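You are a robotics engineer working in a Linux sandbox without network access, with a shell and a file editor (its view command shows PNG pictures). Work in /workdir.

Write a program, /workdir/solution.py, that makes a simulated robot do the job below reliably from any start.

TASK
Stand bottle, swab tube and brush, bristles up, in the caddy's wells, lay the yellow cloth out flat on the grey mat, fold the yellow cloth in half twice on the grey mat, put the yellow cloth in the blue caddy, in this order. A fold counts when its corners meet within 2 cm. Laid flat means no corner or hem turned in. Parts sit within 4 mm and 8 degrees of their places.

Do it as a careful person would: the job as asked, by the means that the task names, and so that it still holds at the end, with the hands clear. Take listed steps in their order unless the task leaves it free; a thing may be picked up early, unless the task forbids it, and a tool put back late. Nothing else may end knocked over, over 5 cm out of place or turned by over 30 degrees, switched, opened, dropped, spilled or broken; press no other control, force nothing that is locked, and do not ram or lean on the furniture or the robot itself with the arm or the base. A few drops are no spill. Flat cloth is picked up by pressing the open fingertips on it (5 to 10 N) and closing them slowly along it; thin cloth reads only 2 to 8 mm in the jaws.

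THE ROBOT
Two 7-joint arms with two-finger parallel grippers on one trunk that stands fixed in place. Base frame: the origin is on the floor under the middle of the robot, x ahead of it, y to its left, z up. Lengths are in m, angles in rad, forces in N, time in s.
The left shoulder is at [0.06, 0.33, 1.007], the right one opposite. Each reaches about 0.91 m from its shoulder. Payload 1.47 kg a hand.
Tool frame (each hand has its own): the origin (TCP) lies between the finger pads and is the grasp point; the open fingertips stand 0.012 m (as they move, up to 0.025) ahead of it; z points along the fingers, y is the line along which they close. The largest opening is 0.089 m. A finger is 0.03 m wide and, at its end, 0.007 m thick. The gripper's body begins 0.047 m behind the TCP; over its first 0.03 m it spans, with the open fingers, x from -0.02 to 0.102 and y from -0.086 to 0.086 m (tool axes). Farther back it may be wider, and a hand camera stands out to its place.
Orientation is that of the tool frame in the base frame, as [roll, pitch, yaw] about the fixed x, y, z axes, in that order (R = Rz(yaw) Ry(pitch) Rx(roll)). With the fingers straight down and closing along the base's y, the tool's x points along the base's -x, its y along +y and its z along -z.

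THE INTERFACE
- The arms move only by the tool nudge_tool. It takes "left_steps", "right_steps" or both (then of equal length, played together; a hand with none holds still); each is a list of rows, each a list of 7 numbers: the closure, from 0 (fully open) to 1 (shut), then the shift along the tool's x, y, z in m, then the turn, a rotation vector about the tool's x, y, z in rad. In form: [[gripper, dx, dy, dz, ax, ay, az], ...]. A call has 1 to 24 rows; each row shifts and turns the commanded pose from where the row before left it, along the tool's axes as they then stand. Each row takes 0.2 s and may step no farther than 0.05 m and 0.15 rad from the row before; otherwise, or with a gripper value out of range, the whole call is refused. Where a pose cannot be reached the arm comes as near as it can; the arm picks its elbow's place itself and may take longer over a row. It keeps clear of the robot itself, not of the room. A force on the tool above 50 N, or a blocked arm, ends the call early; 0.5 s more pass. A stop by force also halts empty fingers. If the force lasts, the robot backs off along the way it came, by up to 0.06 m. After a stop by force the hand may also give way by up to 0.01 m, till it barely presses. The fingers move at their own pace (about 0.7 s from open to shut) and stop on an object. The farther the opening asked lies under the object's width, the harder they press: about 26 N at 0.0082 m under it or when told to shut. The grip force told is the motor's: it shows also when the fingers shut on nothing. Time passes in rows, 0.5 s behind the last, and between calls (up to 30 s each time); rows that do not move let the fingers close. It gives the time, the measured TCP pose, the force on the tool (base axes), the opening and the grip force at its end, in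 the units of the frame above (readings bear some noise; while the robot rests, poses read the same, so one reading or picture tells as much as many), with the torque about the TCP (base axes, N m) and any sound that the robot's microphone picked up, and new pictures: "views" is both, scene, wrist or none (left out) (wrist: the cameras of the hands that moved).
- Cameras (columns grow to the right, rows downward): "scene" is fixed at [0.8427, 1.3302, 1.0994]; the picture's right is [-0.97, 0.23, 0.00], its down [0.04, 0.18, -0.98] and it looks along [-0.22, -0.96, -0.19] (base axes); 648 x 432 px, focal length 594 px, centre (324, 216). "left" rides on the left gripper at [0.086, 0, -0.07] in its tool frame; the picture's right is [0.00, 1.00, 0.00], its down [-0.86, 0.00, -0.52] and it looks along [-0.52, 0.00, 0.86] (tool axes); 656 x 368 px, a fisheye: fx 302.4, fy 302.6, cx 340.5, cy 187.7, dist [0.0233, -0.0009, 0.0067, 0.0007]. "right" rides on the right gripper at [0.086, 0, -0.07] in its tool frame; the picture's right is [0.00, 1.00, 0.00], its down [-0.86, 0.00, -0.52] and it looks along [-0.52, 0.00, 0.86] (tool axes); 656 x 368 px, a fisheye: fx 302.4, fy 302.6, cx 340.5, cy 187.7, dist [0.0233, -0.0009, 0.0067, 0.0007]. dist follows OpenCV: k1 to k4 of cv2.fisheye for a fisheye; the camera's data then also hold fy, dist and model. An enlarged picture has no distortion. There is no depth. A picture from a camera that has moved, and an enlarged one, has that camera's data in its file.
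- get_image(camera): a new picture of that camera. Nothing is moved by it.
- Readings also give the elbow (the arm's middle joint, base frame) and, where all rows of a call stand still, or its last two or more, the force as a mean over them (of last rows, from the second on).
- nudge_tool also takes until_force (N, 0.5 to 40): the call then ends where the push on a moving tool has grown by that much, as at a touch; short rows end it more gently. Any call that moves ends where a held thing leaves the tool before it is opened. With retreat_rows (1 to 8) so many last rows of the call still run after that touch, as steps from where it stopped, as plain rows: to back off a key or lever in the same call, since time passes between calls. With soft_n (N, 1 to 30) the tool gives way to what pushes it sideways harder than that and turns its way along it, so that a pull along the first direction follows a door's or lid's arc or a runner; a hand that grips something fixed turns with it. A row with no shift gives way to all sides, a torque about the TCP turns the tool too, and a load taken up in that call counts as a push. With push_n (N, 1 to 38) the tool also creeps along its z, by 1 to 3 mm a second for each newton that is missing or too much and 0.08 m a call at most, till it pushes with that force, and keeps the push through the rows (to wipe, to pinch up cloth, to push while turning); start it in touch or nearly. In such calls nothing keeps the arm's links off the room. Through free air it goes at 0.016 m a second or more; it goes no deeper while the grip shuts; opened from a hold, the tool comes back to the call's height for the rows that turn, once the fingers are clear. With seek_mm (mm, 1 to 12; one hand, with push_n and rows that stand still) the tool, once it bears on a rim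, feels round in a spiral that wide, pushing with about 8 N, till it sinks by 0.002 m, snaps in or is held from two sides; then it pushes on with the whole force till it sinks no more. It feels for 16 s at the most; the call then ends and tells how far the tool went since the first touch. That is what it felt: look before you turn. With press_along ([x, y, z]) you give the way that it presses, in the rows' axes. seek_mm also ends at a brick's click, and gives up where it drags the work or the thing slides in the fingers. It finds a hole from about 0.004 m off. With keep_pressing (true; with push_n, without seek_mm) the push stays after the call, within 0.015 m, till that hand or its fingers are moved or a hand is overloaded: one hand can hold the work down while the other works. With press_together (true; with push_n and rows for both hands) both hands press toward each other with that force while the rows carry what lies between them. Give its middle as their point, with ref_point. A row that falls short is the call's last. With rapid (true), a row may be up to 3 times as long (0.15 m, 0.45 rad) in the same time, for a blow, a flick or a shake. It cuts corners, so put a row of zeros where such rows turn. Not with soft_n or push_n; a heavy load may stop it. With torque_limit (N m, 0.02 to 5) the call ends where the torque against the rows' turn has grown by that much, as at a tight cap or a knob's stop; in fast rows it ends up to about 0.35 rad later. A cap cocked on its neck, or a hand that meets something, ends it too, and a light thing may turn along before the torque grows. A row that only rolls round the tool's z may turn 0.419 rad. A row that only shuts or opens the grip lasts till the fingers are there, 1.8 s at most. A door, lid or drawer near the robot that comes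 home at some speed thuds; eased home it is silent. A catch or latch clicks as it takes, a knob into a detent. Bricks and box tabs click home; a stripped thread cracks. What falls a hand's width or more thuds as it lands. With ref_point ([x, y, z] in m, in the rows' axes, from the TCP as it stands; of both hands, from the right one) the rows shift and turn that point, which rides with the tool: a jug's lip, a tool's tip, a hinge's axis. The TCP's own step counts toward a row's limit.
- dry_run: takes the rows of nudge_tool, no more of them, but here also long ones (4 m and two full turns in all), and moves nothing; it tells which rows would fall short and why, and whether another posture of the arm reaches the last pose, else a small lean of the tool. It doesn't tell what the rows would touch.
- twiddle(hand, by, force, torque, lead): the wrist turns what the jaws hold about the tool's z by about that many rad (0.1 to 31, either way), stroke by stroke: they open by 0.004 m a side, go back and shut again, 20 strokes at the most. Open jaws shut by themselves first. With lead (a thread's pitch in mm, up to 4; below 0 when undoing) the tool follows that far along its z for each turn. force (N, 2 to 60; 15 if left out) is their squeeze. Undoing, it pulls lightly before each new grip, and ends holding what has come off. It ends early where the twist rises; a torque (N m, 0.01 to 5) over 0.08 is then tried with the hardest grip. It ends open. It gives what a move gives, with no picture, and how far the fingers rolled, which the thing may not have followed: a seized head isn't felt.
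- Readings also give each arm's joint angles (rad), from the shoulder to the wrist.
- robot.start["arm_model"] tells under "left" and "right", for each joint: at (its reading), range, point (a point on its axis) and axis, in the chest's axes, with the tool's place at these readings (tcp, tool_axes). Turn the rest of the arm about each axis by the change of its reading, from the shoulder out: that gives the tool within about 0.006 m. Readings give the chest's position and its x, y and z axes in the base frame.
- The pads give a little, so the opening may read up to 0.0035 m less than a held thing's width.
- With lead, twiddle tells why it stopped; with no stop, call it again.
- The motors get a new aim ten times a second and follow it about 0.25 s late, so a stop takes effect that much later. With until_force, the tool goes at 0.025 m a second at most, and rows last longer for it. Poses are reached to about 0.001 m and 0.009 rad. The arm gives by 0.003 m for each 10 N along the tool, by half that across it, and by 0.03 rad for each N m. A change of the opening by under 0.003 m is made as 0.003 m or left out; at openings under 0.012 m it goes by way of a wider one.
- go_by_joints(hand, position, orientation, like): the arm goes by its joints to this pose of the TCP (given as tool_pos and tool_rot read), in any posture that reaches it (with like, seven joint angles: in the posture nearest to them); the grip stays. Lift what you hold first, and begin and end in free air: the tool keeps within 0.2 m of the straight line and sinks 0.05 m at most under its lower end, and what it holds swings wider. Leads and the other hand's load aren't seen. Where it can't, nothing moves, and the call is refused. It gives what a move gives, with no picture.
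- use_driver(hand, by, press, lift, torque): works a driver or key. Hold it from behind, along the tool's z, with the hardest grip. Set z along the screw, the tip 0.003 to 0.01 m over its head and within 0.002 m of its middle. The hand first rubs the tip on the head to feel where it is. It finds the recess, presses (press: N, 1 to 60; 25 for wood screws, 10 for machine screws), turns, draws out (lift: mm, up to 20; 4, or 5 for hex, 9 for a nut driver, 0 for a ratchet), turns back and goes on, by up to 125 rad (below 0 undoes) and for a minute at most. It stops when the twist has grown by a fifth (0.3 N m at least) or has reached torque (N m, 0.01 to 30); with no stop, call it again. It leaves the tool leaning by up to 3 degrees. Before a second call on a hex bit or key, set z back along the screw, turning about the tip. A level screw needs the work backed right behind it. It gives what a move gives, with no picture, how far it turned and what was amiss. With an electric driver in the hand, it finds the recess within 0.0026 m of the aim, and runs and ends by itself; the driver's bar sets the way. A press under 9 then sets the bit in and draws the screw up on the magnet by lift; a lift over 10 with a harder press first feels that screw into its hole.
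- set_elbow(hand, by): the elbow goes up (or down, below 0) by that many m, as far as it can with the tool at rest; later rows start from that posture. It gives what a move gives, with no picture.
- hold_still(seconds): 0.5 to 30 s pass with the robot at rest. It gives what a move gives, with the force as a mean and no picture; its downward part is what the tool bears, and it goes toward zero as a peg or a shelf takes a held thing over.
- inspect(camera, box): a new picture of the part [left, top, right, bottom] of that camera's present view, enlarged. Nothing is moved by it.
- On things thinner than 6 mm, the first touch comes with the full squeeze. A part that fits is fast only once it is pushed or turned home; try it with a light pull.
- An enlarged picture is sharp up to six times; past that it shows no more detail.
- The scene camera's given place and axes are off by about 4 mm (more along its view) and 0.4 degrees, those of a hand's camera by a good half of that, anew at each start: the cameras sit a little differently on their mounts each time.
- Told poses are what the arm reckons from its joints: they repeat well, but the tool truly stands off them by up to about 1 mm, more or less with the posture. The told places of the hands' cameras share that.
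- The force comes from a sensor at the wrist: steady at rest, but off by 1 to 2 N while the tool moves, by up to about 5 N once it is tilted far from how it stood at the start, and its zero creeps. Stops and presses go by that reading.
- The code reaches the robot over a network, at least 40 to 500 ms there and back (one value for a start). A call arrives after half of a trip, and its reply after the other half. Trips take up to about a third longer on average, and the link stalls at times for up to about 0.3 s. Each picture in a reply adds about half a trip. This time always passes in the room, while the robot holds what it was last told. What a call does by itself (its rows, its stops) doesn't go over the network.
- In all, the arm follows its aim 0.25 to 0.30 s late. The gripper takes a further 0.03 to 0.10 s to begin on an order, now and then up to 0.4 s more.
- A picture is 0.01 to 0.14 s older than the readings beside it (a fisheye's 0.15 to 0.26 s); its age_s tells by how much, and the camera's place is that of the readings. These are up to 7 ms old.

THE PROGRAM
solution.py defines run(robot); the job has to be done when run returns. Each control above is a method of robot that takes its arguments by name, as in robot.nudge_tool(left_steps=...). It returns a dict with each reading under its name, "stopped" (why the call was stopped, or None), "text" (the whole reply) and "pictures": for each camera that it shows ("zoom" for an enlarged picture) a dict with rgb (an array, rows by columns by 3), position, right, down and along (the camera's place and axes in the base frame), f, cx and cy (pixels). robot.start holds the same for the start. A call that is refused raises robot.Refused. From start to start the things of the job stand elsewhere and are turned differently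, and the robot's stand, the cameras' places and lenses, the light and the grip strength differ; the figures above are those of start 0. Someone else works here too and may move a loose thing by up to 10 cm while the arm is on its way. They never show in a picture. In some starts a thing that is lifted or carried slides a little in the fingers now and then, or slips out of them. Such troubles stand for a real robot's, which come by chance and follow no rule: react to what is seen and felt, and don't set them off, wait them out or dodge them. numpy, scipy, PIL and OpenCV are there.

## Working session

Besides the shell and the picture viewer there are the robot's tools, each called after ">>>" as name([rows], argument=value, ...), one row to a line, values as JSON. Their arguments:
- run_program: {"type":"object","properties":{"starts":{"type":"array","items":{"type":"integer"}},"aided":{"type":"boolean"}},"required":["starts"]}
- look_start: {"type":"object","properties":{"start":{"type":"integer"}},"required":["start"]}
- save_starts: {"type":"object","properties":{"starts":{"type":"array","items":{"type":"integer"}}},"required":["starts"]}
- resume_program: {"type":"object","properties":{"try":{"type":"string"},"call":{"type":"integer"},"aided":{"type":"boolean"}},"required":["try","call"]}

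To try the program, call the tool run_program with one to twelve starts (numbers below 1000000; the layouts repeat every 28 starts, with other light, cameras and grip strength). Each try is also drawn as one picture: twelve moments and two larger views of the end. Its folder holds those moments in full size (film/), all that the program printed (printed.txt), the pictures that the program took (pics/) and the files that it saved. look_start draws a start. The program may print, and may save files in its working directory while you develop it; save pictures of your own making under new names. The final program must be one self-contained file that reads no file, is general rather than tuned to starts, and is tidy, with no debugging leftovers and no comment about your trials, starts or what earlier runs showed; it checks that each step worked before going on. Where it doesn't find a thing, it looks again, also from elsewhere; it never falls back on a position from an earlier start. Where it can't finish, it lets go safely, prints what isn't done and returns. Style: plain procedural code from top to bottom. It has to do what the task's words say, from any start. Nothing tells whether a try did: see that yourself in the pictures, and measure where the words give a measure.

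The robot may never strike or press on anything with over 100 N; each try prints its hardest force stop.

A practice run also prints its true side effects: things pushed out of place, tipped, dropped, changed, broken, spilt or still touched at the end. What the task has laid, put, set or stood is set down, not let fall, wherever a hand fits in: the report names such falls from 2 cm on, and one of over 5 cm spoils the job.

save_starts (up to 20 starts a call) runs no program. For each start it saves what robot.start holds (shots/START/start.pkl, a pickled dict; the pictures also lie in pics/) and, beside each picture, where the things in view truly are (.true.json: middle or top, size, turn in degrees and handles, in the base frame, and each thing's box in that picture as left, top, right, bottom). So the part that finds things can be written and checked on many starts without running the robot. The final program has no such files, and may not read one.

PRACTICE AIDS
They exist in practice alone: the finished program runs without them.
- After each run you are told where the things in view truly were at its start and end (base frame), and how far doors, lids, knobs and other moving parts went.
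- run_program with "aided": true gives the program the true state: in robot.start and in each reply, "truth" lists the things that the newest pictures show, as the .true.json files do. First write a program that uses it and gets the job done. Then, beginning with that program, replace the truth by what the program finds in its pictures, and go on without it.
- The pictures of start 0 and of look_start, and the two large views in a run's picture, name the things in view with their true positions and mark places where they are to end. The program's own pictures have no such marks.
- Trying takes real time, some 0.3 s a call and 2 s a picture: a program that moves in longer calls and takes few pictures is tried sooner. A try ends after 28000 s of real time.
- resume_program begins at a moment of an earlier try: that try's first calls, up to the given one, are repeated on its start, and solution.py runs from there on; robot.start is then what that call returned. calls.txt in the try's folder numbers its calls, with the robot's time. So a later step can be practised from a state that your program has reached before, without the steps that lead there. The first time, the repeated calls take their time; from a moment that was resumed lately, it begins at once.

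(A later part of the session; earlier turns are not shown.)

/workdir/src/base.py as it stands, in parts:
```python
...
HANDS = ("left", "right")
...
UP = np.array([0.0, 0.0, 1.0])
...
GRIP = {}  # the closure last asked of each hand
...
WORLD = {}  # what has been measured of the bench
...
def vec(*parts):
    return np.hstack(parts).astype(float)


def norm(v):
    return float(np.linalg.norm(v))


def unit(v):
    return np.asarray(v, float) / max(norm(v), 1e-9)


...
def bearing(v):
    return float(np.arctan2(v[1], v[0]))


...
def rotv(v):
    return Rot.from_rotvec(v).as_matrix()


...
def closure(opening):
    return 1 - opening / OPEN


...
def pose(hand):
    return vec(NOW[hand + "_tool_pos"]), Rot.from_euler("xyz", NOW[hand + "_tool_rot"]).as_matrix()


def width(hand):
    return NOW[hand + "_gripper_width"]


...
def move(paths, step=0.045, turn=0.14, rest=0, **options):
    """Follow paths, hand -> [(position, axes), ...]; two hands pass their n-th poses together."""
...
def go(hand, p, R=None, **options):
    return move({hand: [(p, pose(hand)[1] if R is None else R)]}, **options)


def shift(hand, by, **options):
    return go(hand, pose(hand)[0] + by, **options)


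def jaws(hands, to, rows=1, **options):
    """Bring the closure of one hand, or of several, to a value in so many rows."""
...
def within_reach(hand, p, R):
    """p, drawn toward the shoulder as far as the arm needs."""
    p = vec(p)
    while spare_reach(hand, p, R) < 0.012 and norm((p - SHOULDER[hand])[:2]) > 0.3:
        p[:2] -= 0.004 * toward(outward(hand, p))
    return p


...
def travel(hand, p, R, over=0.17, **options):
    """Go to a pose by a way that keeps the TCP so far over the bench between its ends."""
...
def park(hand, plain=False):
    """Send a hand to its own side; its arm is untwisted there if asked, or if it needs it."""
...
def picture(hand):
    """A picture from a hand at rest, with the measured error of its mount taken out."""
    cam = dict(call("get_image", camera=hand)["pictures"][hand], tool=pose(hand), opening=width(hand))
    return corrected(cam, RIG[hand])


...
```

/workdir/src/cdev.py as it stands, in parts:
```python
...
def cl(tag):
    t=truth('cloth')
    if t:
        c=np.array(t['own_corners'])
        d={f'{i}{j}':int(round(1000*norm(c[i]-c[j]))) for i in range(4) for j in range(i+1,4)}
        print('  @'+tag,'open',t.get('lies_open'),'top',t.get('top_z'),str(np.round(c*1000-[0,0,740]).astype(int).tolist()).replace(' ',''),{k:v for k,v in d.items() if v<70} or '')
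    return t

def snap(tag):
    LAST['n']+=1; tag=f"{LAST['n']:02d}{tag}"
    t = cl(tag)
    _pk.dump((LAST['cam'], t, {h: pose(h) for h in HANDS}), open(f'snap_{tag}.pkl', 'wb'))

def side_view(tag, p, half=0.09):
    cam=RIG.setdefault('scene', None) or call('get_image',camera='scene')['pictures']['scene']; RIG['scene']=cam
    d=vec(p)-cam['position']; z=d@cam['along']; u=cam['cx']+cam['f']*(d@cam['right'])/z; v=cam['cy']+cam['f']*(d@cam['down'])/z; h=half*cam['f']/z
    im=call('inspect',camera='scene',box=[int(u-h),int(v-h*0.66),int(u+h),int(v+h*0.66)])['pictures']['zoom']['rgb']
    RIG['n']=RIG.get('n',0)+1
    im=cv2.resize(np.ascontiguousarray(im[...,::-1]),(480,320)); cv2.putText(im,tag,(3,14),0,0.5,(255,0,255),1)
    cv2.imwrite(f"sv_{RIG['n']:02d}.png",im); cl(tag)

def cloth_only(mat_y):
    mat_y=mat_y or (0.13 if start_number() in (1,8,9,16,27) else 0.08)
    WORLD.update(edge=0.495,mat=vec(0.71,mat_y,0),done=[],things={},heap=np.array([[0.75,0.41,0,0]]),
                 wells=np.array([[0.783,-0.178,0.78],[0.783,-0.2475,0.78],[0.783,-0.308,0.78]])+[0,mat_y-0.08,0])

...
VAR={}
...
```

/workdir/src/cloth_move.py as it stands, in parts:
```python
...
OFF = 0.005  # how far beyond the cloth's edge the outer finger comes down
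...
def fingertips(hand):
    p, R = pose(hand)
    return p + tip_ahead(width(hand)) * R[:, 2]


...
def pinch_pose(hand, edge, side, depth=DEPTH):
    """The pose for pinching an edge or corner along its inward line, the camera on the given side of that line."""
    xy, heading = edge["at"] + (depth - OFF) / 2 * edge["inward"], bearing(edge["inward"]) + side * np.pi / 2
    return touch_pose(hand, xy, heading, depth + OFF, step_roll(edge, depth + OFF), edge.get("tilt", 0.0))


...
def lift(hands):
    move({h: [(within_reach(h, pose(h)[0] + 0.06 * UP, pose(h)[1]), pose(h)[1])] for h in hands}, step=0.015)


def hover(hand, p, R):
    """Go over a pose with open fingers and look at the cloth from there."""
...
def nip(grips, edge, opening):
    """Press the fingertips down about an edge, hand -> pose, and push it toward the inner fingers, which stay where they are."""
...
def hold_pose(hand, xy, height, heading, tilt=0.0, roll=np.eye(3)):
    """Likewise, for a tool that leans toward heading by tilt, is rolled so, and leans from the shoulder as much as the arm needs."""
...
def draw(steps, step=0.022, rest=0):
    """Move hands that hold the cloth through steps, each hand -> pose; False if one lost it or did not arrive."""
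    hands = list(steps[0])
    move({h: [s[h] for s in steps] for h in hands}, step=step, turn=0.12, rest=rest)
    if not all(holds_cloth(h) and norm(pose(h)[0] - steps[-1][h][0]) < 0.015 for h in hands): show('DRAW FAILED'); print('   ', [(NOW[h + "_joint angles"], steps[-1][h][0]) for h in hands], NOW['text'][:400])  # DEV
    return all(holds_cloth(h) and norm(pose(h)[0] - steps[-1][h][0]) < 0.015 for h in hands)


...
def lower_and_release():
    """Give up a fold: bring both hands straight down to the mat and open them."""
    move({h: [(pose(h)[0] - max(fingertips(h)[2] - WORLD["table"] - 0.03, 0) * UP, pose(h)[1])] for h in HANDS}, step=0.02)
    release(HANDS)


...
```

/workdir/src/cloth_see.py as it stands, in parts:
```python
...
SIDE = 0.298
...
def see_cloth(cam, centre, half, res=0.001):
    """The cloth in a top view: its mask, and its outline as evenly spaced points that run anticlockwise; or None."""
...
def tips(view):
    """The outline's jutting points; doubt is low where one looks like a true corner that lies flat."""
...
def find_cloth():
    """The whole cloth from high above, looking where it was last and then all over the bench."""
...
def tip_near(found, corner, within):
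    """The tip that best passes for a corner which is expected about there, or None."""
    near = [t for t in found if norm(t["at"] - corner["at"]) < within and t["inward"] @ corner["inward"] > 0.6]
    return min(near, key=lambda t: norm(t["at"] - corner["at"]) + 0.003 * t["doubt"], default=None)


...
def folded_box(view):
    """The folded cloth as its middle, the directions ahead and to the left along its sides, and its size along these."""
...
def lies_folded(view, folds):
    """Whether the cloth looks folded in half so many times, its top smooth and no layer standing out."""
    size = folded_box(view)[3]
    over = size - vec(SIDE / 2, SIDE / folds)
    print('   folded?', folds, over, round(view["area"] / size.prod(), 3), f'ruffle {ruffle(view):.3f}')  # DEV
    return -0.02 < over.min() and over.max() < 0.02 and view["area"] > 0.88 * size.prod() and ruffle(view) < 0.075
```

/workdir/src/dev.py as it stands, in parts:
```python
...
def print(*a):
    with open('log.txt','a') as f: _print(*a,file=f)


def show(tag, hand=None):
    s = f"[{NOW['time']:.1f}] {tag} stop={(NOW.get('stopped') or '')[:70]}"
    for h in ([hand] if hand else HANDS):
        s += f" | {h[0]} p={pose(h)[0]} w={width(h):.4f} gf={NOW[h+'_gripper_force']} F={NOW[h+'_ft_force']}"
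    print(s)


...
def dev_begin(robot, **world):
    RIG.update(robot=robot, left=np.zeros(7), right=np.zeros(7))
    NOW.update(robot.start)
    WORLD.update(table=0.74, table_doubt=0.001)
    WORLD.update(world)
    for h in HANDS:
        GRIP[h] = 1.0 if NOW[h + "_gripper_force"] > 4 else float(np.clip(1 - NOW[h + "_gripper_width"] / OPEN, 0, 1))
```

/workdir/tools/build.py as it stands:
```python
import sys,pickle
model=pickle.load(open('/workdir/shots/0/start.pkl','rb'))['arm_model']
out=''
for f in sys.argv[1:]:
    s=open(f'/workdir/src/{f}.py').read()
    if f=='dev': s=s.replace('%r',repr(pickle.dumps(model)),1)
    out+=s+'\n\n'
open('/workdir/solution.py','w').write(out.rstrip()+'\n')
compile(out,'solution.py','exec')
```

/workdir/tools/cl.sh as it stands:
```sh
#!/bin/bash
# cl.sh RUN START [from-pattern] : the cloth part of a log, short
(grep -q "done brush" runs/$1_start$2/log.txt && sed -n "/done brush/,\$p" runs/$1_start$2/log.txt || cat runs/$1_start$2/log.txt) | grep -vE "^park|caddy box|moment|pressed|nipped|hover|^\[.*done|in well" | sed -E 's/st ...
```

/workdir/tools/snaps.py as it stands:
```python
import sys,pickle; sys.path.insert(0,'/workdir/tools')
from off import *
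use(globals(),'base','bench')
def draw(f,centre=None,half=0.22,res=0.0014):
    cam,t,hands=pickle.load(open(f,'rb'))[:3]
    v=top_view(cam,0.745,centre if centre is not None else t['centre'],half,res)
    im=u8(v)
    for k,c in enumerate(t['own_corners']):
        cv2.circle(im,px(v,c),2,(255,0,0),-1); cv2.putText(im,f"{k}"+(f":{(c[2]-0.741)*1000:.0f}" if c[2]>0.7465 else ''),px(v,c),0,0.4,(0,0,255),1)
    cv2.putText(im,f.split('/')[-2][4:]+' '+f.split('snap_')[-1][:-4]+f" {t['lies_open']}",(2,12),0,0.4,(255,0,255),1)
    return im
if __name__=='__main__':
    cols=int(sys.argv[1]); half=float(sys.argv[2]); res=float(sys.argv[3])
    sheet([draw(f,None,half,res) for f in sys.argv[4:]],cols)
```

```bash
cd /workdir; sed -n 108,116p runs/044_start19/calls.txt | cut -c1-200; ls runs | tail -30; cat src/c20.py src/c19.py | head -70; grep -n "roll" src/old_cloth_move[2-9].py | grep -v "np.roll\|step_roll\|unrolled" | cut -c1-220 | head -40; sed -n '/^def lay_out/,/^def next_corner/p' src/old_cloth_move8.py;  sed -n '/^def trail/,/^def /p;/^def spread_by_one/,/^def one_hem/p' src/old_cloth_move8.py
```

```text
108 228.2 s nudge_tool
109 229.9 s nudge_tool
110 233.4 s nudge_tool
111 237.3 s nudge_tool
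112 237.5 s get_image
113 240.6 s nudge_tool
114 243.8 s nudge_tool
115 244.0 s get_image
116 245.6 s nudge_tool
077_start19
077_start2
077_start20
077_start21
077_start23
077_start5
078_start1
078_start11
078_start13
078_start15
078_start17
078_start19
078_start2
078_start20
078_start21
078_start23
078_start5
078_start8
079_start11
079_start13
079_start15
079_start17
079_start19
079_start2
079_start20
079_start21
079_start23
079_start3
079_start5
079_start6
def state():
    view = find_cloth(); snap('o'); square = fit_square(view)
    corners=[tip_near(view["tips"], corner, 0.07) for corner in corners_of(square)]; lies_flat(view,corners)
    return view, square, corners

def run(robot):
    dev_begin(robot); t0=_tm.time()
    cloth_only(0.08); WORLD.update(heap=np.zeros((0,4)), cloth=vec(0.7,0.08))
    view,square,corners=state()
    if pinch("right", corners[1], -1, (DEPTH, 0.04, 0.052)) and pinch("left", corners[2], 1, (DEPTH, 0.04, 0.052)):
        lay_out(True,True)
    put_down()
    view,square,corners=state()
    for k,(tip,goal) in enumerate(zip(corners,corners_of(square))):
        if tip is None or tip['doubt']>2.5:
            pat('left' if k>1 else 'right', goal['at']+0.01*goal['inward'], -goal['inward'], 0.005); cl(f'pat{k}')
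    view,square,corners=state()
    for _ in range(2):
        if lies_flat(view,corners): break
        smooth(square,corners); view,square,corners=state()
    print('real',_tm.time()-t0)
def state():
    view = find_cloth(); snap('o'); square = fit_square(view)
    corners=[tip_near(view["tips"], corner, 0.07) for corner in corners_of(square)]; lies_flat(view,corners)
    return view, square, corners

def run(robot):
    dev_begin(robot); t0=_tm.time()
    cloth_only(0.08); WORLD.update(heap=np.zeros((0,4)), cloth=vec(0.7,0.08))
    view,square,corners=state()
    goal=corners_of(square)[3]; inward=goal['inward']; hand='left'
    park('right')
    spot=goal['at']+0.07*inward
    p,R=touch_pose(hand,spot,bearing(inward)+np.pi/2,0.03)
    GRIP[hand]=closure(0.03); travel(hand,p+0.03*UP,R); touch_down(hand,p,R)
    jaws(hand,GRIP[hand],rows=2,push_n=6); jaws(hand,1.0,rows=8,push_n=6); show('pinched',hand)
    def sv(tag): hand_view(tag,hand); side_view(tag,vec(fingertips(hand)[:2]-0.02*inward,0.775),0.07); print(fingertips(hand))
    for h in (0.025,0.045,0.08):
        draw([{hand:tip_pose(spot,h,R)}],0.01,rest=2); sv(f'up{h}')
    draw([{hand:tip_pose(spot,0.04,R)},{hand:tip_pose(spot+0.03*inward,0.032,R)}],0.006,rest=1); sv('drag')
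    draw([{hand:tip_pose(spot+0.06*inward,0.015,R)}],0.006,rest=1); sv('drag2')
    print('real',_tm.time()-t0)
src/old_cloth_move2.py:61:def pinch(hand, edge, side, depths, roll=0.0):
src/old_cloth_move2.py:81:        rolled = rotv(roll * np.cross(vec(edge["inward"], 0), UP)) @ R
src/old_cloth_move2.py:83:        press = touch_down(hand, p + tip_ahead(0) * (R - rolled)[:, 2], rolled, 7)
src/old_cloth_move2.py:360:    if not pinch("right", edge, -1, (0.046, 0.05, 0.055), roll=0.15):
src/old_cloth_move3.py:64:def pinch(hand, edge, side, depths, least=0.0, roll=0.0):
src/old_cloth_move3.py:84:        rolled = rotv(roll * np.cross(vec(edge["inward"], 0), UP)) @ R
src/old_cloth_move3.py:86:        touch_down(hand, p + tip_ahead(0) * (R - rolled)[:, 2], rolled)
src/old_cloth_move3.py:87:        press = {"push_n": 7, "press_along": (-UP @ rolled).tolist()}
src/old_cloth_move3.py:305:    def both(xy, height, turn=WORLD["mat"][2], roll=0.0):
src/old_cloth_move3.py:307:        rolled = rotv(roll * np.cross(vec(ahead, 0), UP))
src/old_cloth_move3.py:308:        return {h: tip_pose(xy, height, rolled @ hold_pose(h, xy, height, turn - SIGN[h] * np.pi / 2)[1]) for h, xy in spots.items()}
src/old_cloth_move3.py:313:            and draw([both(end + back * ahead, height, roll=roll) for back, height, roll in way])):
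src/old_cloth_move3.py:376:    if not pinch("right", edge, -1, (0.046, 0.05, 0.055), roll=0.15):
src/old_cloth_move4.py:20:def touch_pose(hand, xy, heading, opening, roll=np.eye(3)):
src/old_cloth_move4.py:23:        R = roll @ lean(heading, tilt)
src/old_cloth_move4.py:33:    """The roll that keeps the outer finger on the mat while the inner one, so far from it, stands on an edge's layers."""
src/old_cloth_move4.py:328:    def both(xy, height, turn=WORLD["mat"][2], roll=0.0):
src/old_cloth_move4.py:330:        rolled = rotv(roll * np.cross(vec(ahead, 0), UP))
src/old_cloth_move4.py:331:        return {h: tip_pose(xy, height, rolled @ hold_pose(h, xy, height, turn - SIGN[h] * np.pi / 2)[1]) for h, xy in spots.items()}
src/old_cloth_move4.py:336:            and draw([both(end + back * ahead, height, roll=roll) for back, height, roll in way])):
src/old_cloth_move4.py:365:        roll = rotv(-VAR['roll'] * np.clip(t / 1.5 - 0.7, 0, 1) * vec(ahead, 0))
src/old_cloth_move4.py:367:        steps.append({"left": tip_pose(xy, height, roll @ hold_pose("left", xy, height, bearing(ahead))[1])})
src/old_cloth_move5.py:20:def touch_pose(hand, xy, heading, opening, roll=np.eye(3), least=0.0):
src/old_cloth_move5.py:23:        R = roll @ lean(heading, tilt)
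src/old_cloth_move5.py:33:    """The roll that keeps the outer finger on the mat while the inner one, so far from it, stands on an edge's layers."""
src/old_cloth_move5.py:330:    def both(xy, height, turn=WORLD["mat"][2], roll=0.0):
src/old_cloth_move5.py:332:        rolled = rotv(roll * np.cross(vec(ahead, 0), UP))
src/old_cloth_move5.py:333:        return {h: tip_pose(xy, height, rolled @ hold_pose(h, xy, height, turn - SIGN[h] * np.pi / 2)[1]) for h, xy in spots.items()}
src/old_cloth_move5.py:338:            and draw([both(end + back * ahead, height, roll=roll) for back, height, roll in way])):
src/old_cloth_move5.py:367:        roll = rotv(-VAR['roll'] * np.clip(t / 1.5 - 0.7, 0, 1) * vec(ahead, 0))
src/old_cloth_move5.py:369:        steps.append({"left": tip_pose(xy, height, roll @ hold_pose("left", xy, height, bearing(ahead))[1])})
src/old_cloth_move6.py:20:def touch_pose(hand, xy, heading, opening, roll=np.eye(3), least=0.0):
src/old_cloth_move6.py:23:        R = roll @ lean(heading, tilt)
src/old_cloth_move6.py:33:    """The roll that keeps the outer finger on the mat while the inner one, so far from it, stands on an edge's layers."""
src/old_cloth_move6.py:135:def hold_pose(hand, xy, height, heading, tilt=0.0, roll=np.eye(3)):
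src/old_cloth_move6.py:136:    """Likewise, for a tool that leans toward heading by tilt, is rolled so, and leans from the shoulder as much as the arm needs."""
src/old_cloth_move6.py:139:        p, R = tip_pose(xy, height, roll @ rotv(angle * axis) @ lean(heading, tilt))
src/old_cloth_move6.py:194:        half, roll = apart / 2 * toward(turn + np.pi / 2 + share * askew), rotv(vec(tilt * toward(turn - np.pi / 2), 0))
src/old_cloth_move6.py:195:        poses = {h: hold_pose(h, xy + SIGN[h] * half, height, headings[h] + share * twists[h], 0, roll) for h in HANDS}
src/old_cloth_move6.py:338:    def both(xy, height, turn=WORLD["mat"][2], roll=0.0):
def lay_out(away):
    """Hang the cloth taut from both hands and lay it on the mat, the held edge ending on the near side or, with away, the far side."""
    ahead, turn = 1 if away else -1, WORLD["mat"][2]
    middle, across = (fingertips("left") + fingertips("right"))[:2] / 2, (fingertips("left") - fingertips("right"))[:2]
    span, askew = norm(across) - 0.002, wrap(bearing(across) - turn - np.pi / 2)
    headings = {h: turn - ahead * SIGN[h] * np.pi / 4 for h in HANDS}
    twists = {h: heading_of(h) - headings[h] for h in HANDS}

    def both(xy, height, apart, share=0.0):
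        half = apart / 2 * toward(turn + np.pi / 2 + share * askew)
        poses = {h: hold_pose(h, xy + SIGN[h] * half, height, headings[h] + share * twists[h]) for h in HANDS}
        return poses if min(spare_reach(h, *poses[h]) for h in HANDS) > 0.018 else both(xy - vec(0.004, 0), height, apart, share)

    def pull():
        return (NOW["right_ft_force"][1] - NOW["left_ft_force"][1]) / 2

    WORLD.update(cloth=on_mat(0, 0), held_away=away)
    hang = on_mat(-0.04, -0.01)
    rise = [both(middle + t * (hang - middle), 0.04 + 0.31 * t, span - 0.012 * np.sqrt(t), 1 - t) for t in np.linspace(0.1, 1, 6)]
    if not draw(rise, rest=3):
        return
    slack, span, widest = pull(), span - 0.012, SIDE - 0.044 if span < SIDE - 0.04 else span + 0.015
    while pull() - slack < 1.2 and span < widest:
        span += 0.006
        if not draw([both(hang, 0.35, span)], rest=3):
            return
    print(f'   span {span:.3f} pull {pull() - slack:.2f}')  # DEV
    span -= 0.004 if pull() - slack > 1.2 else 0.001
    end, aside = ahead * (SIDE / 2 - 0.023) - 0.006, np.clip(2 * (span - 0.255), 0, 0.07) - 0.004
    way = ((0.29, 0.32, 0), (0.29, 0.275, 0), (0.245, 0.23, 0), (0.16, 0.145, 0), (0.07, 0.065, 0), (-0.004, 0.02, 0), (0, 0.018, 0.002))
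    draw([both(on_mat(end - ahead * back, aside), height, span - loose) for back, height, loose in way], 0.02)


def easy_side(hand, edge, side):
    """The side for the camera at which a hand can pinch there, the given one if possible; or None."""
    return next((s for s in (side, -side) if pinch_pose(hand, edge, s)), None)


def one_hem(view, a, b):
    """Whether two tips pass for the ends of one hem: both look like corners, or one does and the outline runs straight to the other."""
    if not 0.2 < norm(a["at"] - b["at"]) < SIDE + 0.014:
        return False
    line = np.roll(view["line"], -a["index"], 0)
    bulge = min(gap_to_segment(part, a["at"], b["at"]).max() for part in np.split(line, [(b["index"] - a["index"]) % len(line)]))
    return max(a["doubt"], b["doubt"]) < 3 or min(a["doubt"], b["doubt"]) < SURE and bulge < 0.012


def spread_by_two(view):
    """Lay the cloth anew by the two ends of a hem, if possible not the one held last; False if there is no such pair."""
    pairs = []
    for a in view["tips"]:
        for b in view["tips"]:
            across = a["at"] - b["at"]
            turns = [cross(unit(across), t["inward"]) for t in (a, b)]
            if unit(across)[1] > 0.55 and turns[0] * turns[1] > 0 and one_hem(view, a, b) and pinch_pose("left", a, 1) and pinch_pose("right", b, -1):
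                away = bool(turns[0] > 0)
                pairs.append((a["doubt"] + b["doubt"] - 60 * norm(across) + 3 * (away == WORLD.get("held_away", True)), a, b, away))
    if pairs:
        _, a, b, away = min(pairs, key=lambda pair: pair[0])
        print('  pair', a["at"], b["at"], round(a["doubt"], 1), round(b["doubt"], 1), away)  # DEV
        if pinch("right", b, -1, (DEPTH, 0.04, 0.052)) and pinch("left", a, 1, (DEPTH, 0.04, 0.052)):
            lay_out(away)
    return bool(pairs)


def other_end(view, far):
    """The near end of a hem that runs from a tip toward the robot on the cloth's left side, if the right hand reaches it."""
    for near in view["tips"]:
        along = far["at"] - near["at"]
        if (-0.7 < bearing(along) < 1.0 and max(cross(along, t["inward"]) for t in (far, near)) < 0 and one_hem(view, far, near)
                and norm(along) > 0.26 and easy_side("right", near, -1)):
            return near
    return None


def spread_by_one(view):
    """Draw the cloth out by its likeliest corner, then lay it by that and a tip one hem away; False if no corner can be taken."""
    found = [t for t in view["tips"] if easy_side("left", t, 1)]
    if not found:
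        return False
    first = min(found, key=lambda t: t["doubt"] + 25 * max(norm(t["at"] - SHOULDER["left"][:2]), 0.62) - 10 * bool(other_end(view, t)))
    pivot = other_end(view, first)
    print('  first', first["at"], round(first["doubt"], 1), pivot and ('swing', pivot["at"]))  # DEV
    park("right")
    if pinch("left", first, easy_side("left", first, 1), (DEPTH + 0.003, 0.045, 0.055)) and (swing(pivot["at"]) if pivot else trail()):
        GRIP["right"], held = 0.0, fingertips("left")[:2]
        travel("right", *view_pose("right", np.maximum(held - vec(0.166, 0.27), [WORLD["edge"], -1]), 0.42, 0.1), rest=2)
        view = see_cloth(picture("right"), held - vec(0.026, 0.21), 0.3)
        snap('k')  # DEV
        found = [t for t in (tips(view) if view else []) if 0.205 < norm(t["at"] - held) < 0.345 and easy_side("right", t, -1)]
        print('  kite', [(t["at"], round(norm(t["at"] - held), 3), round(float(t["doubt"]), 1)) for t in found])  # DEV
        second = min(found, key=lambda t: t["doubt"] + 45 * abs(norm(t["at"] - held) - 0.255), default=None)
        if second and pinch("right", second, easy_side("right", second, -1), (DEPTH + 0.003, 0.045, 0.055)):
            lay_out(cross(held - second["at"], second["inward"]) > 0)
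    return True


def shake_out(view):
    """Lift the cloth by its top layer and put it down on the mat, so that it falls open in a new way."""
    depth = ndimage.distance_transform_edt(view["mask"])
    spots = places(view, depth > 0.6 * depth.max())[::40]
    for hand in HANDS:
        for xy in sorted(spots, key=lambda xy: norm(xy - spots.mean(0))):
            inward = toward(outward(hand, xy) - np.pi / 2)
            edge = {"at": xy - 0.02 * inward, "inward": inward}
            if pinch_pose(hand, edge, 1, 0.05):
                park(other(hand))
                if pinch(hand, edge, 1, (0.05, 0.06)) and draw([{hand: hold_pose(hand, fingertips(hand)[:2], 0.3, heading_of(hand))}]) and hand == "left":
                    trail()
                return
    raise Trouble("the yellow cloth is out of reach")


def smooth(square, corners):
    """Press on the tips at both ends of a hem and slide them to the corners of a square on the mat; False if they are too far off."""
    if None in corners:
        return False
    mat = WORLD["mat"]
    turn = np.clip(square[2] - mat[2], -0.05, 0.05)
    room = (MAT - SIDE * (np.cos(turn) + abs(np.sin(turn)))) / 2 - 0.012
    middle = np.clip((square[:2] - mat[:2]) @ toward(mat[2] + vec(0, np.pi / 2)), -room, room)
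    goals = corners_of(vec(on_mat(*middle), mat[2] + turn))
    moves = [goal["at"] - tip["at"] for tip, goal in zip(corners, goals)]
    print('  strokes', [np.round(m * 1000) for m in moves])  # DEV
    hem = min(({"right": 0, "left": 3}, {"right": 1, "left": 2}), key=lambda hem: sum(moves[k] @ goals[k]["inward"] - norm(moves[k]) / 2 for k in hem.values()))
    grips = {}
    for hand, k in hem.items():
        ends = [c[k]["at"] + 0.002 * goals[k]["inward"] for c in (corners, goals)]
        far = max(ends, key=lambda xy: norm(xy - SHOULDER[hand][:2]))
        grip = touch_pose(hand, far, bearing(goals[k]["inward"]) + SIGN[hand] * np.pi / 2, 0.003)
        if grip is None or norm(moves[k]) > 0.06:
            return False
        grips[hand] = (grip[0] + vec(ends[0] - far, 0), grip[1])
    for hand, (p, R) in grips.items():
        GRIP[hand] = closure(0.003)
        travel(hand, p + 0.03 * UP, R)
        touch_down(hand, p, R)
    move({h: [(pose(h)[0] + vec(moves[k], 0), pose(h)[1])] for h, k in hem.items()}, step=0.005, push_n=4)
< truncated lines 260-449 >
...he yellow cloth did not come to lie folded in the caddy")
def trail():
    """Hang the cloth from the left hand and draw it out over the mat, so that its hems run straight from the hand."""
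    start, way, first = fingertips("left")[:2], toward(1.35), on_mat(-0.06, -0.175)
    spots = [(start + 0.3 * (on_mat(0, 0) - start), 0.28), (on_mat(-0.06, 0), 0.44), (first, 0.44)]
    spots += [(first + run * way, height) for run, height in ((0.02, 0.385), (0.14, 0.24), (0.27, 0.11), (0.41, 0.02), (0.395, 0.01))]
    headings = np.full(len(spots), bearing(way) - np.pi / 2)
    headings[0] = (headings[0] + heading_of("left")) / 2
    WORLD["cloth"] = on_mat(0, 0)
    return draw([{"left": hold_pose("left", xy, height, heading)} for (xy, height), heading in zip(spots, headings)], 0.025)


def swing(pivot):
def spread_by_one(view):
    """Draw the cloth out by its likeliest corner, then lay it by that and a tip one hem away; False if no corner can be taken."""
    found = [t for t in view["tips"] if easy_side("left", t, 1)]
    if not found:
        return False
    first = min(found, key=lambda t: t["doubt"] + 25 * max(norm(t["at"] - SHOULDER["left"][:2]), 0.62) - 10 * bool(other_end(view, t)))
    pivot = other_end(view, first)
    print('  first', first["at"], round(first["doubt"], 1), pivot and ('swing', pivot["at"]))  # DEV
    park("right")
    if pinch("left", first, easy_side("left", first, 1), (DEPTH + 0.003, 0.045, 0.055)) and (swing(pivot["at"]) if pivot else trail()):
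        GRIP["right"], held = 0.0, fingertips("left")[:2]
        travel("right", *view_pose("right", np.maximum(held - vec(0.166, 0.27), [WORLD["edge"], -1]), 0.42, 0.1), rest=2)
        view = see_cloth(picture("right"), held - vec(0.026, 0.21), 0.3)
        snap('k')  # DEV
        found = [t for t in (tips(view) if view else []) if 0.205 < norm(t["at"] - held) < 0.345 and easy_side("right", t, -1)]
        print('  kite', [(t["at"], round(norm(t["at"] - held), 3), round(float(t["doubt"]), 1)) for t in found])  # DEV
        second = min(found, key=lambda t: t["doubt"] + 45 * abs(norm(t["at"] - held) - 0.255), default=None)
        if second and pinch("right", second, easy_side("right", second, -1), (DEPTH + 0.003, 0.045, 0.055)):
            lay_out(cross(held - second["at"], second["inward"]) > 0)
    return True


def shake_out(view):
    """Lift the cloth by its top layer and put it down on the mat, so that it falls open in a new way."""
    depth = ndimage.distance_transform_edt(view["mask"])
    spots = places(view, depth > 0.6 * depth.max())[::40]
    for hand in HANDS:
        for xy in sorted(spots, key=lambda xy: norm(xy - spots.mean(0))):
            inward = toward(outward(hand, xy) - np.pi / 2)
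            edge = {"at": xy - 0.02 * inward, "inward": inward}
            if pinch_pose(hand, edge, 1, 0.05):
                park(other(hand))
                if pinch(hand, edge, 1, (0.05, 0.06)) and draw([{hand: hold_pose(hand, fingertips(hand)[:2], 0.3, heading_of(hand))}]) and hand == "left":
                    trail()
                return
    raise Trouble("the yellow cloth is out of reach")


def smooth(square, corners):
    """Press on the tips at both ends of a hem and slide them to the corners of a square on the mat; False if they are too far off."""
    if None in corners:
        return False
    mat = WORLD["mat"]
    turn = np.clip(square[2] - mat[2], -0.05, 0.05)
    room = (MAT - SIDE * (np.cos(turn) + abs(np.sin(turn)))) / 2 - 0.012
    middle = np.clip((square[:2] - mat[:2]) @ toward(mat[2] + vec(0, np.pi / 2)), -room, room)
    goals = corners_of(vec(on_mat(*middle), mat[2] + turn))
    moves = [goal["at"] - tip["at"] for tip, goal in zip(corners, goals)]
    print('  strokes', [np.round(m * 1000) for m in moves])  # DEV
    hem = min(({"right": 0, "left": 3}, {"right": 1, "left": 2}), key=lambda hem: sum(moves[k] @ goals[k]["inward"] - norm(moves[k]) / 2 for k in hem.values()))
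    grips = {}
    for hand, k in hem.items():
        ends = [c[k]["at"] + 0.002 * goals[k]["inward"] for c in (corners, goals)]
        far = max(ends, key=lambda xy: norm(xy - SHOULDER[hand][:2]))
        grip = touch_pose(hand, far, bearing(goals[k]["inward"]) + SIGN[hand] * np.pi / 2, 0.003)
        if grip is None or norm(moves[k]) > 0.06:
            return False
        grips[hand] = (grip[0] + vec(ends[0] - far, 0), grip[1])
    for hand, (p, R) in grips.items():
        GRIP[hand] = closure(0.003)
        travel(hand, p + 0.03 * UP, R)
        touch_down(hand, p, R)
    move({h: [(pose(h)[0] + vec(moves[k], 0), pose(h)[1])] for h, k in hem.items()}, step=0.005, push_n=4)
    lift(HANDS)
    return True


def pat(hand, xy, way, height):
    """Sweep a curled edge outward along way, at a height over the mat, and press it flat at xy."""
    grip = next(filter(None, (touch_pose(hand, xy, bearing(way) + side * np.pi / 2, 0.003) for side in np.sign(cross(way, xy - SHOULDER[hand][:2])) * vec(1, -1))), None)
    if grip is not None:
        p, R = grip
        make_room(hand, p)
        GRIP[hand] = closure(0.003)
        travel(hand, p + vec(-0.045 * way, 0.04), R, over=0.07 if norm(pose(hand)[0] - p) < 0.15 else 0.17)
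        move({hand: [(p + vec(-0.04 * way, height), R), (p + vec(-0.015 * way, height), R), (p + (height + 0.003) * UP, R)]}, step=0.006)
        go(hand, p - 0.004 * UP, R, step=0.004, until_force=4)
        lift([hand])


def blunt_corners(view, square):
    """The corners of a cloth that lies open whose tips are turned in, each as the middle of its fold and the way outward."""
    found = []
    for corner in corners_of(square) if view["area"] > 0.8 * SIDE ** 2 else []:
        depth = view["line"] @ corner["inward"]
        fold = view["line"][depth < depth.min() + 0.006]
        if 0.027 < np.ptp(cross(fold, corner["inward"])) < 0.09:
            found.append((fold.mean(0), -corner["inward"]))
    return found


# ---------------------------------------------------------------- folding the cloth and putting it away

def fold_lengthwise(square):
    """Pinch up the cloth's middle line with both hands, let the halves hang together and lay them down; False if it was lost."""
    opening, turn, ahead = 0.04, square[2], toward(WORLD["mat"][2])
    hems = {h: square[:2] + SIGN[h] * SIDE / 2 * toward(turn + np.pi / 2) for h in ("right", "left")}
    grips = {h: touch_pose(h, hems[h] + 0.02 * unit(square[:2] - hems[h]), turn - SIGN[h] * np.pi / 2, opening) for h in hems}
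    for hand, grip in grips.items():
        view = grip and hover(hand, *grip)
        if view is None or np.linalg.norm(view["line"] - hems[hand], axis=1).min() > 0.012:
            return False
    for hand, (p, R) in grips.items():
        GRIP[hand] = closure(opening)
        touch_down(hand, p, R)
    jaws(HANDS, closure(opening), rows=2, push_n=7)
    jaws(HANDS, 1.0, rows=9, push_n=7)
    show('ridge')  # DEV
    middle = (fingertips("left") + fingertips("right"))[:2] / 2
    half, drop = norm(fingertips("left") - fingertips("right")) / 2 - 0.001, (SIDE - opening) / 2

    def both(xy, height, turn=WORLD["mat"][2], roll=0.0):
        rolled = rotv(roll * np.cross(vec(ahead, 0), UP))
        return {h: hold_pose(h, xy + SIGN[h] * half * toward(turn + np.pi / 2), height, turn - SIGN[h] * np.pi / 2, 0, rolled) for h in HANDS}

    end = on_mat(-0.15 + opening / 2, 0)
    way = ((drop + 0.01, drop + 0.025, 0), (drop + 0.01, drop, 0), (0.09, 0.085, 0.1), (0.04, 0.04, 0.2), (0, 0.012, 0.3))
    if not (draw([both(middle, 0.012, turn)]) and draw([both(middle, 0.08, turn), both(middle, drop + 0.025)])
            and draw([both(end + back * ahead, height, roll=roll) for back, height, roll in way])):
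        return False
    release(HANDS, 0.012)
    WORLD["cloth"] = end + 0.06 * ahead
    return True


def lower_and_release():
    """Give up a fold: bring both hands straight down to the mat and open them."""
    move({h: [(pose(h)[0] - max(fingertips(h)[2] - WORLD["table"] - 0.03, 0) * UP, pose(h)[1])] for h in HANDS}, step=0.02)
    release(HANDS)


def fold_across(view, depth):
    """Fold the right end of the once folded cloth on to its left end, a hand at each corner; False if it was not carried over."""
    middle, ahead, left, size = folded_box(view)
    end = {"at": middle - (size[1] / 2 - 0.002) * left, "inward": left, "thick": 0.0021}
    line = view["line"] - middle
    hems = fit_line(line[(np.abs(line @ left) < size[1] / 2 - 0.025) & (line @ ahead > 0)])[1]
    way = unit(hems / (hems @ left) + 0.005 * ahead)
    # The near hand leans far forward, which keeps its body away from the other hand's.
    tilts, rolls = {"left": 0.0, "right": 1.0}, {"left": 0.8, "right": 0.4}
    places = {"left": size[0] / 2 - 0.034, "right": 0.018 - size[0] / 2}
    grips = {h: pinch_pose(h, dict(end, at=end["at"] + places[h] * ahead, tilt=tilts[h]), -1, depth) for h in HANDS}
    view = None not in grips.values() and hover("left", *grips["left"])
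    if not view or np.linalg.norm(view["line"] - end["at"] - places["left"] * ahead, axis=1).min() > 0.008:
        return False
    p, R = grips["right"]
    GRIP["right"] = 0.0
    travel("right", p + vec(-0.09 * ahead, 0.04), R, over=0.12)
    go("right", p + 0.04 * UP, R, rest=1)
    done = norm(pose("right")[0] - p) < 0.045
    if done:
        nip(grips, end, depth + OFF)
        starts, run = {h: fingertips(h)[:2] for h in HANDS}, SIDE - 2 * depth - VAR['short']

        def both(t):
            """The hands turn over with the cloth, so that the pinched hem falls open outward."""
            along, height = run / 2 * (1 - np.cos(t) * (1 - 0.08 * np.sin(t))), 0.013 + 0.017 * t / np.pi + 0.095 * np.sin(t)
            turn = np.clip(t / 1.5 - 0.7, 0, 1) * vec(-ahead, 0)
            return {h: hold_pose(h, starts[h] + along * way, height, bearing(ahead), tilts[h], rotv(rolls[h] * turn)) for h in HANDS}

        done = draw([{h: (pose(h)[0] + 0.012 * UP, pose(h)[1]) for h in HANDS}], rest=2)
        cl('raised'); show('raised')  # DEV
        done = done and width("left") > 0.003 and draw([both(t) for t in np.linspace(0.25, np.pi, 12)], 0.02, rest=1)
        cl('down'); show('down')  # DEV
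    if done:
        jaws(HANDS, closure(0.036), rows=4)
        move({h: [(within_reach(h, pose(h)[0] + vec(0.045 * left, 0.03), pose(h)[1]), pose(h)[1])] for h in HANDS}, step=0.012)
        lift(HANDS)
        cl('folded')  # DEV
        WORLD.update(cloth=middle + SIDE / 4 * left, diagonal=unit(ahead + left))
    elif GRIP["right"] == 1:
        lower_and_release()
    shift("right", vec(-0.08 * ahead - 0.05 * left, 0.0))
    park("right")
    return done


def lies_in_tray(view):
    middle, ahead = tray()
    return np.abs((view["line"] - middle) @ toward(bearing(ahead) + vec(0, np.pi / 2))).max() < 0.104


def stow(view):
    """Take the folded cloth by the corner where its folds meet and draw it over the caddy's wall into the tray; False if it is out of reach."""
    middle, ahead, left, size = folded_box(view)
    out = max((a * size[0] / 2 * ahead + b * size[1] / 2 * left for a in (-1, 1) for b in (-1, 1)), key=lambda v: -v @ WORLD["diagonal"])
    corner, inward, opening = middle + out, -unit(out), 0.06
    park("left")
    find_wells_again()
    grip = touch_pose("right", corner + 0.014 * inward, bearing(inward), opening)
    if grip is None:
        return False
    view = hover("right", *grip)
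    if view is None or abs(((view["line"] - corner) @ inward).min() - 0.004) > 0.012 or abs(cross(view["middle"] - corner, inward)) > 0.02:
        print('   moved?', view and (((view["line"] - corner) @ inward).min(), cross(view["middle"] - corner, inward)))  # DEV
        return True
    GRIP["right"] = closure(opening)
    touch_down("right", *grip)
    jaws("right", GRIP["right"], rows=2, push_n=4)
    jaws("right", 1.0, rows=12, push_n=4)
    show('corner', 'right')  # DEV
    goal, ahead = tray()
    left = ahead[::-1] * [-1, 1]
    way = ((-0.035, 0.28, 0.03, 1.1), (-0.008, 0.2, 0.05, 1.25), (0.006, 0.14, 0.065, 1.25), (0.01, 0.07, 0.085, 1.2), (0, 0.01, 0.08, 0.9),
           (-0.04, -0.04, 0.045, 0.7), (-0.072, -0.072, 0.016, 0.7))
    way = [spot for spot in way[:-1] if spot[1] < (corner - goal) @ left] + [way[-1]]
    draw([{"right": hold_pose("right", goal + x * ahead + y * left, height, bearing(ahead) + turn)} for x, y, height, turn in way], 0.02, rest=1)
    cl('in tray')  # DEV
    WORLD.update(diagonal=toward(heading_of("right")), cloth=fingertips("right")[:2] + 0.09 * toward(heading_of("right")))
    if fingertips("right")[2] < WORLD["table"] + 0.045:
        jaws("right", closure(0.03), rows=4)
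        lift(["right"])
    return True


def put_cloth_away():
    """Look at the cloth and take the next step that its state calls for, till it lies folded in the tray."""
    WORLD.update(cloth=WORLD["heap"][:, :2].mean(0) if len(WORLD["heap"]) else on_mat(0, 0), heap=np.zeros((0, 4)))
    folds, strokes, patted, stale, misses = 0, 0, False, 0, 0
    for _ in range(90):
        view = find_cloth()
        snap('o'); print(f'LOOK folds {folds} area {view["area"] / SIDE ** 2:.3f} t={NOW["time"]:.0f}')  # DEV
        square, share = fit_square(view), view["area"] / SIDE ** 2
        corners, blunt = [tip_near(view["tips"], corner, 0.07) for corner in corners_of(square)], blunt_corners(view, square)
        packed = folds == 2 and lies_folded(view, 2)
        if packed and lies_in_tray(view):
            return
        if packed and not patted:
            middle, ahead, left, size = folded_box(view)
            pat("left", middle + (size[0] / 2 - 0.017) * ahead + (size[1] / 2 - 0.009) * left, left, 0.015)
            cl('patted'); closeup(middle + size[0] / 2 * ahead + size[1] / 2 * left)  # DEV
            patted = True
        elif packed:
            folds = 2 if stow(view) else 3
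        elif folds == 1 and misses < 3 and lies_folded(view, 1) and margin_on_mat(view["line"]) > 0:
            folds += fold_across(view, 0.038 + 0.006 * misses)
            misses += 1
        elif lies_flat(view, corners):
            folds, strokes, patted, stale, misses = int(fold_lengthwise(square)), 0, False, 0, 0
        elif share > 0.91 and strokes < 4 and smooth(square, corners):
            strokes += 1
        elif blunt and not patted and share > 0.95 and stale > 1:
            for xy, way in blunt:
                print('  sweep', xy, way)  # DEV
                pat("left" if xy[1] > square[1] or xy[0] > square[0] else "right", xy + 0.008 * way, way, 0.004)
            strokes, patted = min(strokes, 2), True
        else:
            stuck = folds > 0 or stale >= 4 and share < 0.7
            if stuck or not (spread_by_two(view) or spread_by_one(view)):
                shake_out(view)
            folds, strokes, patted, stale = 0, 0, False, 0 if stuck else stale + 1
        put_down()
    raise Trouble("the yellow cloth did not come to lie folded in the caddy")
```

```bash
cd /workdir; cat > src/c29.py <<'EOF'
def fold_across(view, depth):
    """Hang the once folded cloth by its left end, lay down the free half and bring the held end back over it; False if it was lost."""
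    middle, ahead, left, size = folded_box(view)
    end = {"at": middle + (size[1] / 2 - 0.002) * left, "inward": -left, "thick": 0.0021}
    # The near hand leans far forward, which keeps its body away from the other hand's.
    tilts, rolls = {"left": 0.0, "right": 1.0}, {"left": VAR['roll'], "right": VAR['roll'] * 0.6}
    places = {"left": size[0] / 2 - VAR['place'], "right": 0.018 - size[0] / 2}
    grips = {h: pinch_pose(h, dict(end, at=end["at"] + places[h] * ahead, tilt=tilts[h]), 1, depth) for h in HANDS}
    view = None not in grips.values() and hover("left", *grips["left"])
    if not view or np.linalg.norm(view["line"] - end["at"] - places["left"] * ahead, axis=1).min() > 0.008:
        return False
    p, R = grips["right"]
    GRIP["right"] = 0.0
    travel("right", p + vec(-0.09 * ahead, 0.04), R, over=0.12)
    go("right", p + 0.04 * UP, R, rest=1)
    done = norm(pose("right")[0] - p) < 0.045
    if done:
        nip(grips, end, depth + OFF)
        starts, drop = {h: fingertips(h)[:2] for h in HANDS}, SIDE - 0.042

        def both(back, height, roll=0.0, off=0.0):
            return {h: hold_pose(h, starts[h] - back * left + off, height, bearing(ahead), tilts[h], rotv(rolls[h] * roll * vec(ahead, 0))) for h in HANDS}

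        done = draw([{h: (pose(h)[0] + 0.012 * UP, pose(h)[1]) for h in HANDS}], rest=2)
        cl('raised'); show('raised')  # DEV
        done = done and width("left") > 0.003 and draw([both(0.03, 0.09), both(0.03, 0.2), both(-0.02, drop + 0.025)], rest=5)
        cl('hung'); side_view('hung', vec(middle + 0.12 * left, 0.88), 0.25)  # DEV
        done = done and draw([both(-0.02, drop), both(0.07, drop - 0.08), both(0.135, 0.115)], 0.015, rest=2)
        cl('half'); side_view('half', vec(middle + 0.05 * left, 0.8), 0.15)  # DEV
    if done:
        corner = {"at": middle + size[0] / 2 * ahead + (size[1] / 2 - 0.02) * left, "inward": -unit(ahead + left)}
        view = see_cloth(picture("left"), corner["at"], 0.1, 0.0006)
        snap('h')  # DEV
        tip = view and tip_near(tips(view), corner, 0.04)
        off = (tip or corner)["at"] - corner["at"]
        print('   free corner', tip and tip["at"], off)  # DEV
        done = draw([both(0.02 + VAR['short'] + 0.11 * (1 - np.sin(t)), 0.014 + 0.098 * np.cos(t), np.sin(t), off * np.sin(t)) for t in np.linspace(0.3, np.pi / 2, 6)], 0.015, rest=1)
        cl('down'); show('down'); side_view('down', vec(corner["at"], 0.76), 0.06)  # DEV
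    if done:
        jaws(HANDS, closure(0.036), rows=4)
        move({h: [(within_reach(h, pose(h)[0] + vec(-0.01 * left, 0.04), pose(h)[1]), pose(h)[1])] for h in HANDS}, step=0.012)
        lift(HANDS)
        cl('folded'); side_view('folded', vec(corner["at"], 0.76), 0.06)  # DEV
        WORLD.update(cloth=middle + SIDE / 4 * left, diagonal=unit(ahead + left))
    elif GRIP["right"] == 1:
        lower_and_release()
    shift("right", vec(-0.08 * ahead - 0.05 * left, 0.0))
    park("right")
    return done


def run(robot):
    dev_begin(robot); t0=_tm.time(); VAR.update(roll=0.5, place=0.034, short=-0.008)
    cloth_only(0.08); WORLD.update(heap=np.zeros((0,4)), cloth=vec(0.65,0.08))
    view=find_cloth(); snap('o'); lies_folded(view,1)
    fold_across(view,0.044)
    view=find_cloth(); snap('o'); lies_folded(view,2)
    print('real',_tm.time()-t0)
EOF
python3 tools/build.py base bench items cloth_see cloth_move dev cdev c29; cat tools/svs.py | head -20
```

```text
import sys,glob; sys.path.insert(0,'/workdir/tools')
from snaps import *
r=glob.glob(f'/workdir/runs/{sys.argv[1]}*')[0]
sheet([cv2.resize(np.array(Image.open(f).convert('RGB')),(360,240)) for f in sorted(glob.glob(r+'/sv_*.png'))]+[draw(f,None,np.array([0.19,0.285]),0.0016) for f in sorted(glob.glob(r+'/snap_*.pkl'))],4)
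```

>>> resume_program(try="044_start19", call=112, aided=true)

```text
start 19: the program ran to its end; ended at 298 s after 31 calls; force stops 0; side effects: none; picture: runs/080_start19/film.png
truly, at the start (base frame, m): flux cleaner bottle middle [0.567, 0.319, 0.79], turned -39.0 degrees; swab tube middle [0.614, 0.52, 0.784], turned -151.0 degrees; flux brush middle [0.562, 0.501, 0.747], turned 175.0 degrees; yellow cloth middle [0.752, 0.379, 0.758], its own corners [[0.773, 0.412, 0.741], [0.834, 0.347, 0.742], [0.796, 0.315, 0.759], [0.623, 0.445, 0.741]], 31% lying open; grey mat top [0.71, 0.08, 0.742], turned -90.0 degrees; blue caddy top [0.647, -0.24, 0.744], turned -90.0 degrees; blue caddy middle [0.675, -0.24, 0.76], turned -90.0 degrees
truly, at the end (base frame, m): flux cleaner bottle middle [0.567, 0.319, 0.79], turned -39.0 degrees; swab tube middle [0.614, 0.52, 0.784], turned -151.0 degrees; flux brush middle [0.562, 0.501, 0.747], turned 175.0 degrees; yellow cloth middle [0.645, 0.154, 0.751], its own corners [[0.699, 0.234, 0.757], [0.727, 0.191, 0.743], [0.716, 0.23, 0.743], [0.649, 0.205, 0.745]], 27% lying open; grey mat top [0.71, 0.08, 0.742], turned -90.0 degrees; blue caddy top [0.647, -0.24, 0.744], turned -90.0 degrees
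```

```bash
cd /workdir; bash tools/cl.sh 080 19 200; python3 tools/svs.py 080
```

```text
 @01o [[731,232,11],[730,-65,7],[728,-67,7],[729,230,8]] {03: 4, 12: 3}
 folded? 1 [.002 .006] 0.976 ruffle 0.019
 @raised [[721,184,25],[730,-61,7],[727,-63,7],[723,193,9]] {03: 18, 12: 4}
[262.4] raised l p=[.699 .192 .773] w=.009| r p=[.594 .193 0.774 ] w=.006
 @hung [[723,205,302],[720,202,13],[710,204,9],[707,232,266]] {03: 48, 12: 11}
 @hung [[724,205,302],[721,192,14],[712,192,10],[707,232,266]] {03: 48, 12: 10}
 @half [[725,51,135],[727,191,3],[715,228,3],[707,77,101]] {03: 46, 12: 39}
 @half [[725,51,135],[727,191,3],[715,228,3],[707,77,101]] {03: 46, 12: 39}
 @02h [[725,51,135],[727,191,3],[715,228,3],[707,77,101]] {03: 46, 12: 39}
 free corner [0.713 .231] [-0.024 .014]
 @down [[706,188,28],[727,191,3],[716,230,3],[648,203,8]] {01: 33, 02: 50, 03: 63, 12: 41}
[276.6] down l p=[.678 .183 .777] w=.010| r p=[0.57 .194 .780] w=.005
 @down [[706,188,28],[727,191,3],[716,230,3],[648,203,8]] {01: 33, 02: 50, 03: 63, 12: 41}
 @folded [[699,234,17],[727,191,3],[716,230,3],[649,205,5]] {01: 53, 02: 22, 03: 59, 12: 41}
 @folded [[699,234,17],[727,191,3],[716,230,3],[649,205,5]] {01: 53, 02: 22, 03: 59, 12: 41}
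 @03o [[699,234,17],[727,191,3],[716,230,3],[649,205,5]] {01: 53, 02: 22, 03: 59, 12: 41}
 folded? 2 [0.018 0.01 ] 0.878 ruffle 0.031
real 179.7377119064331
```

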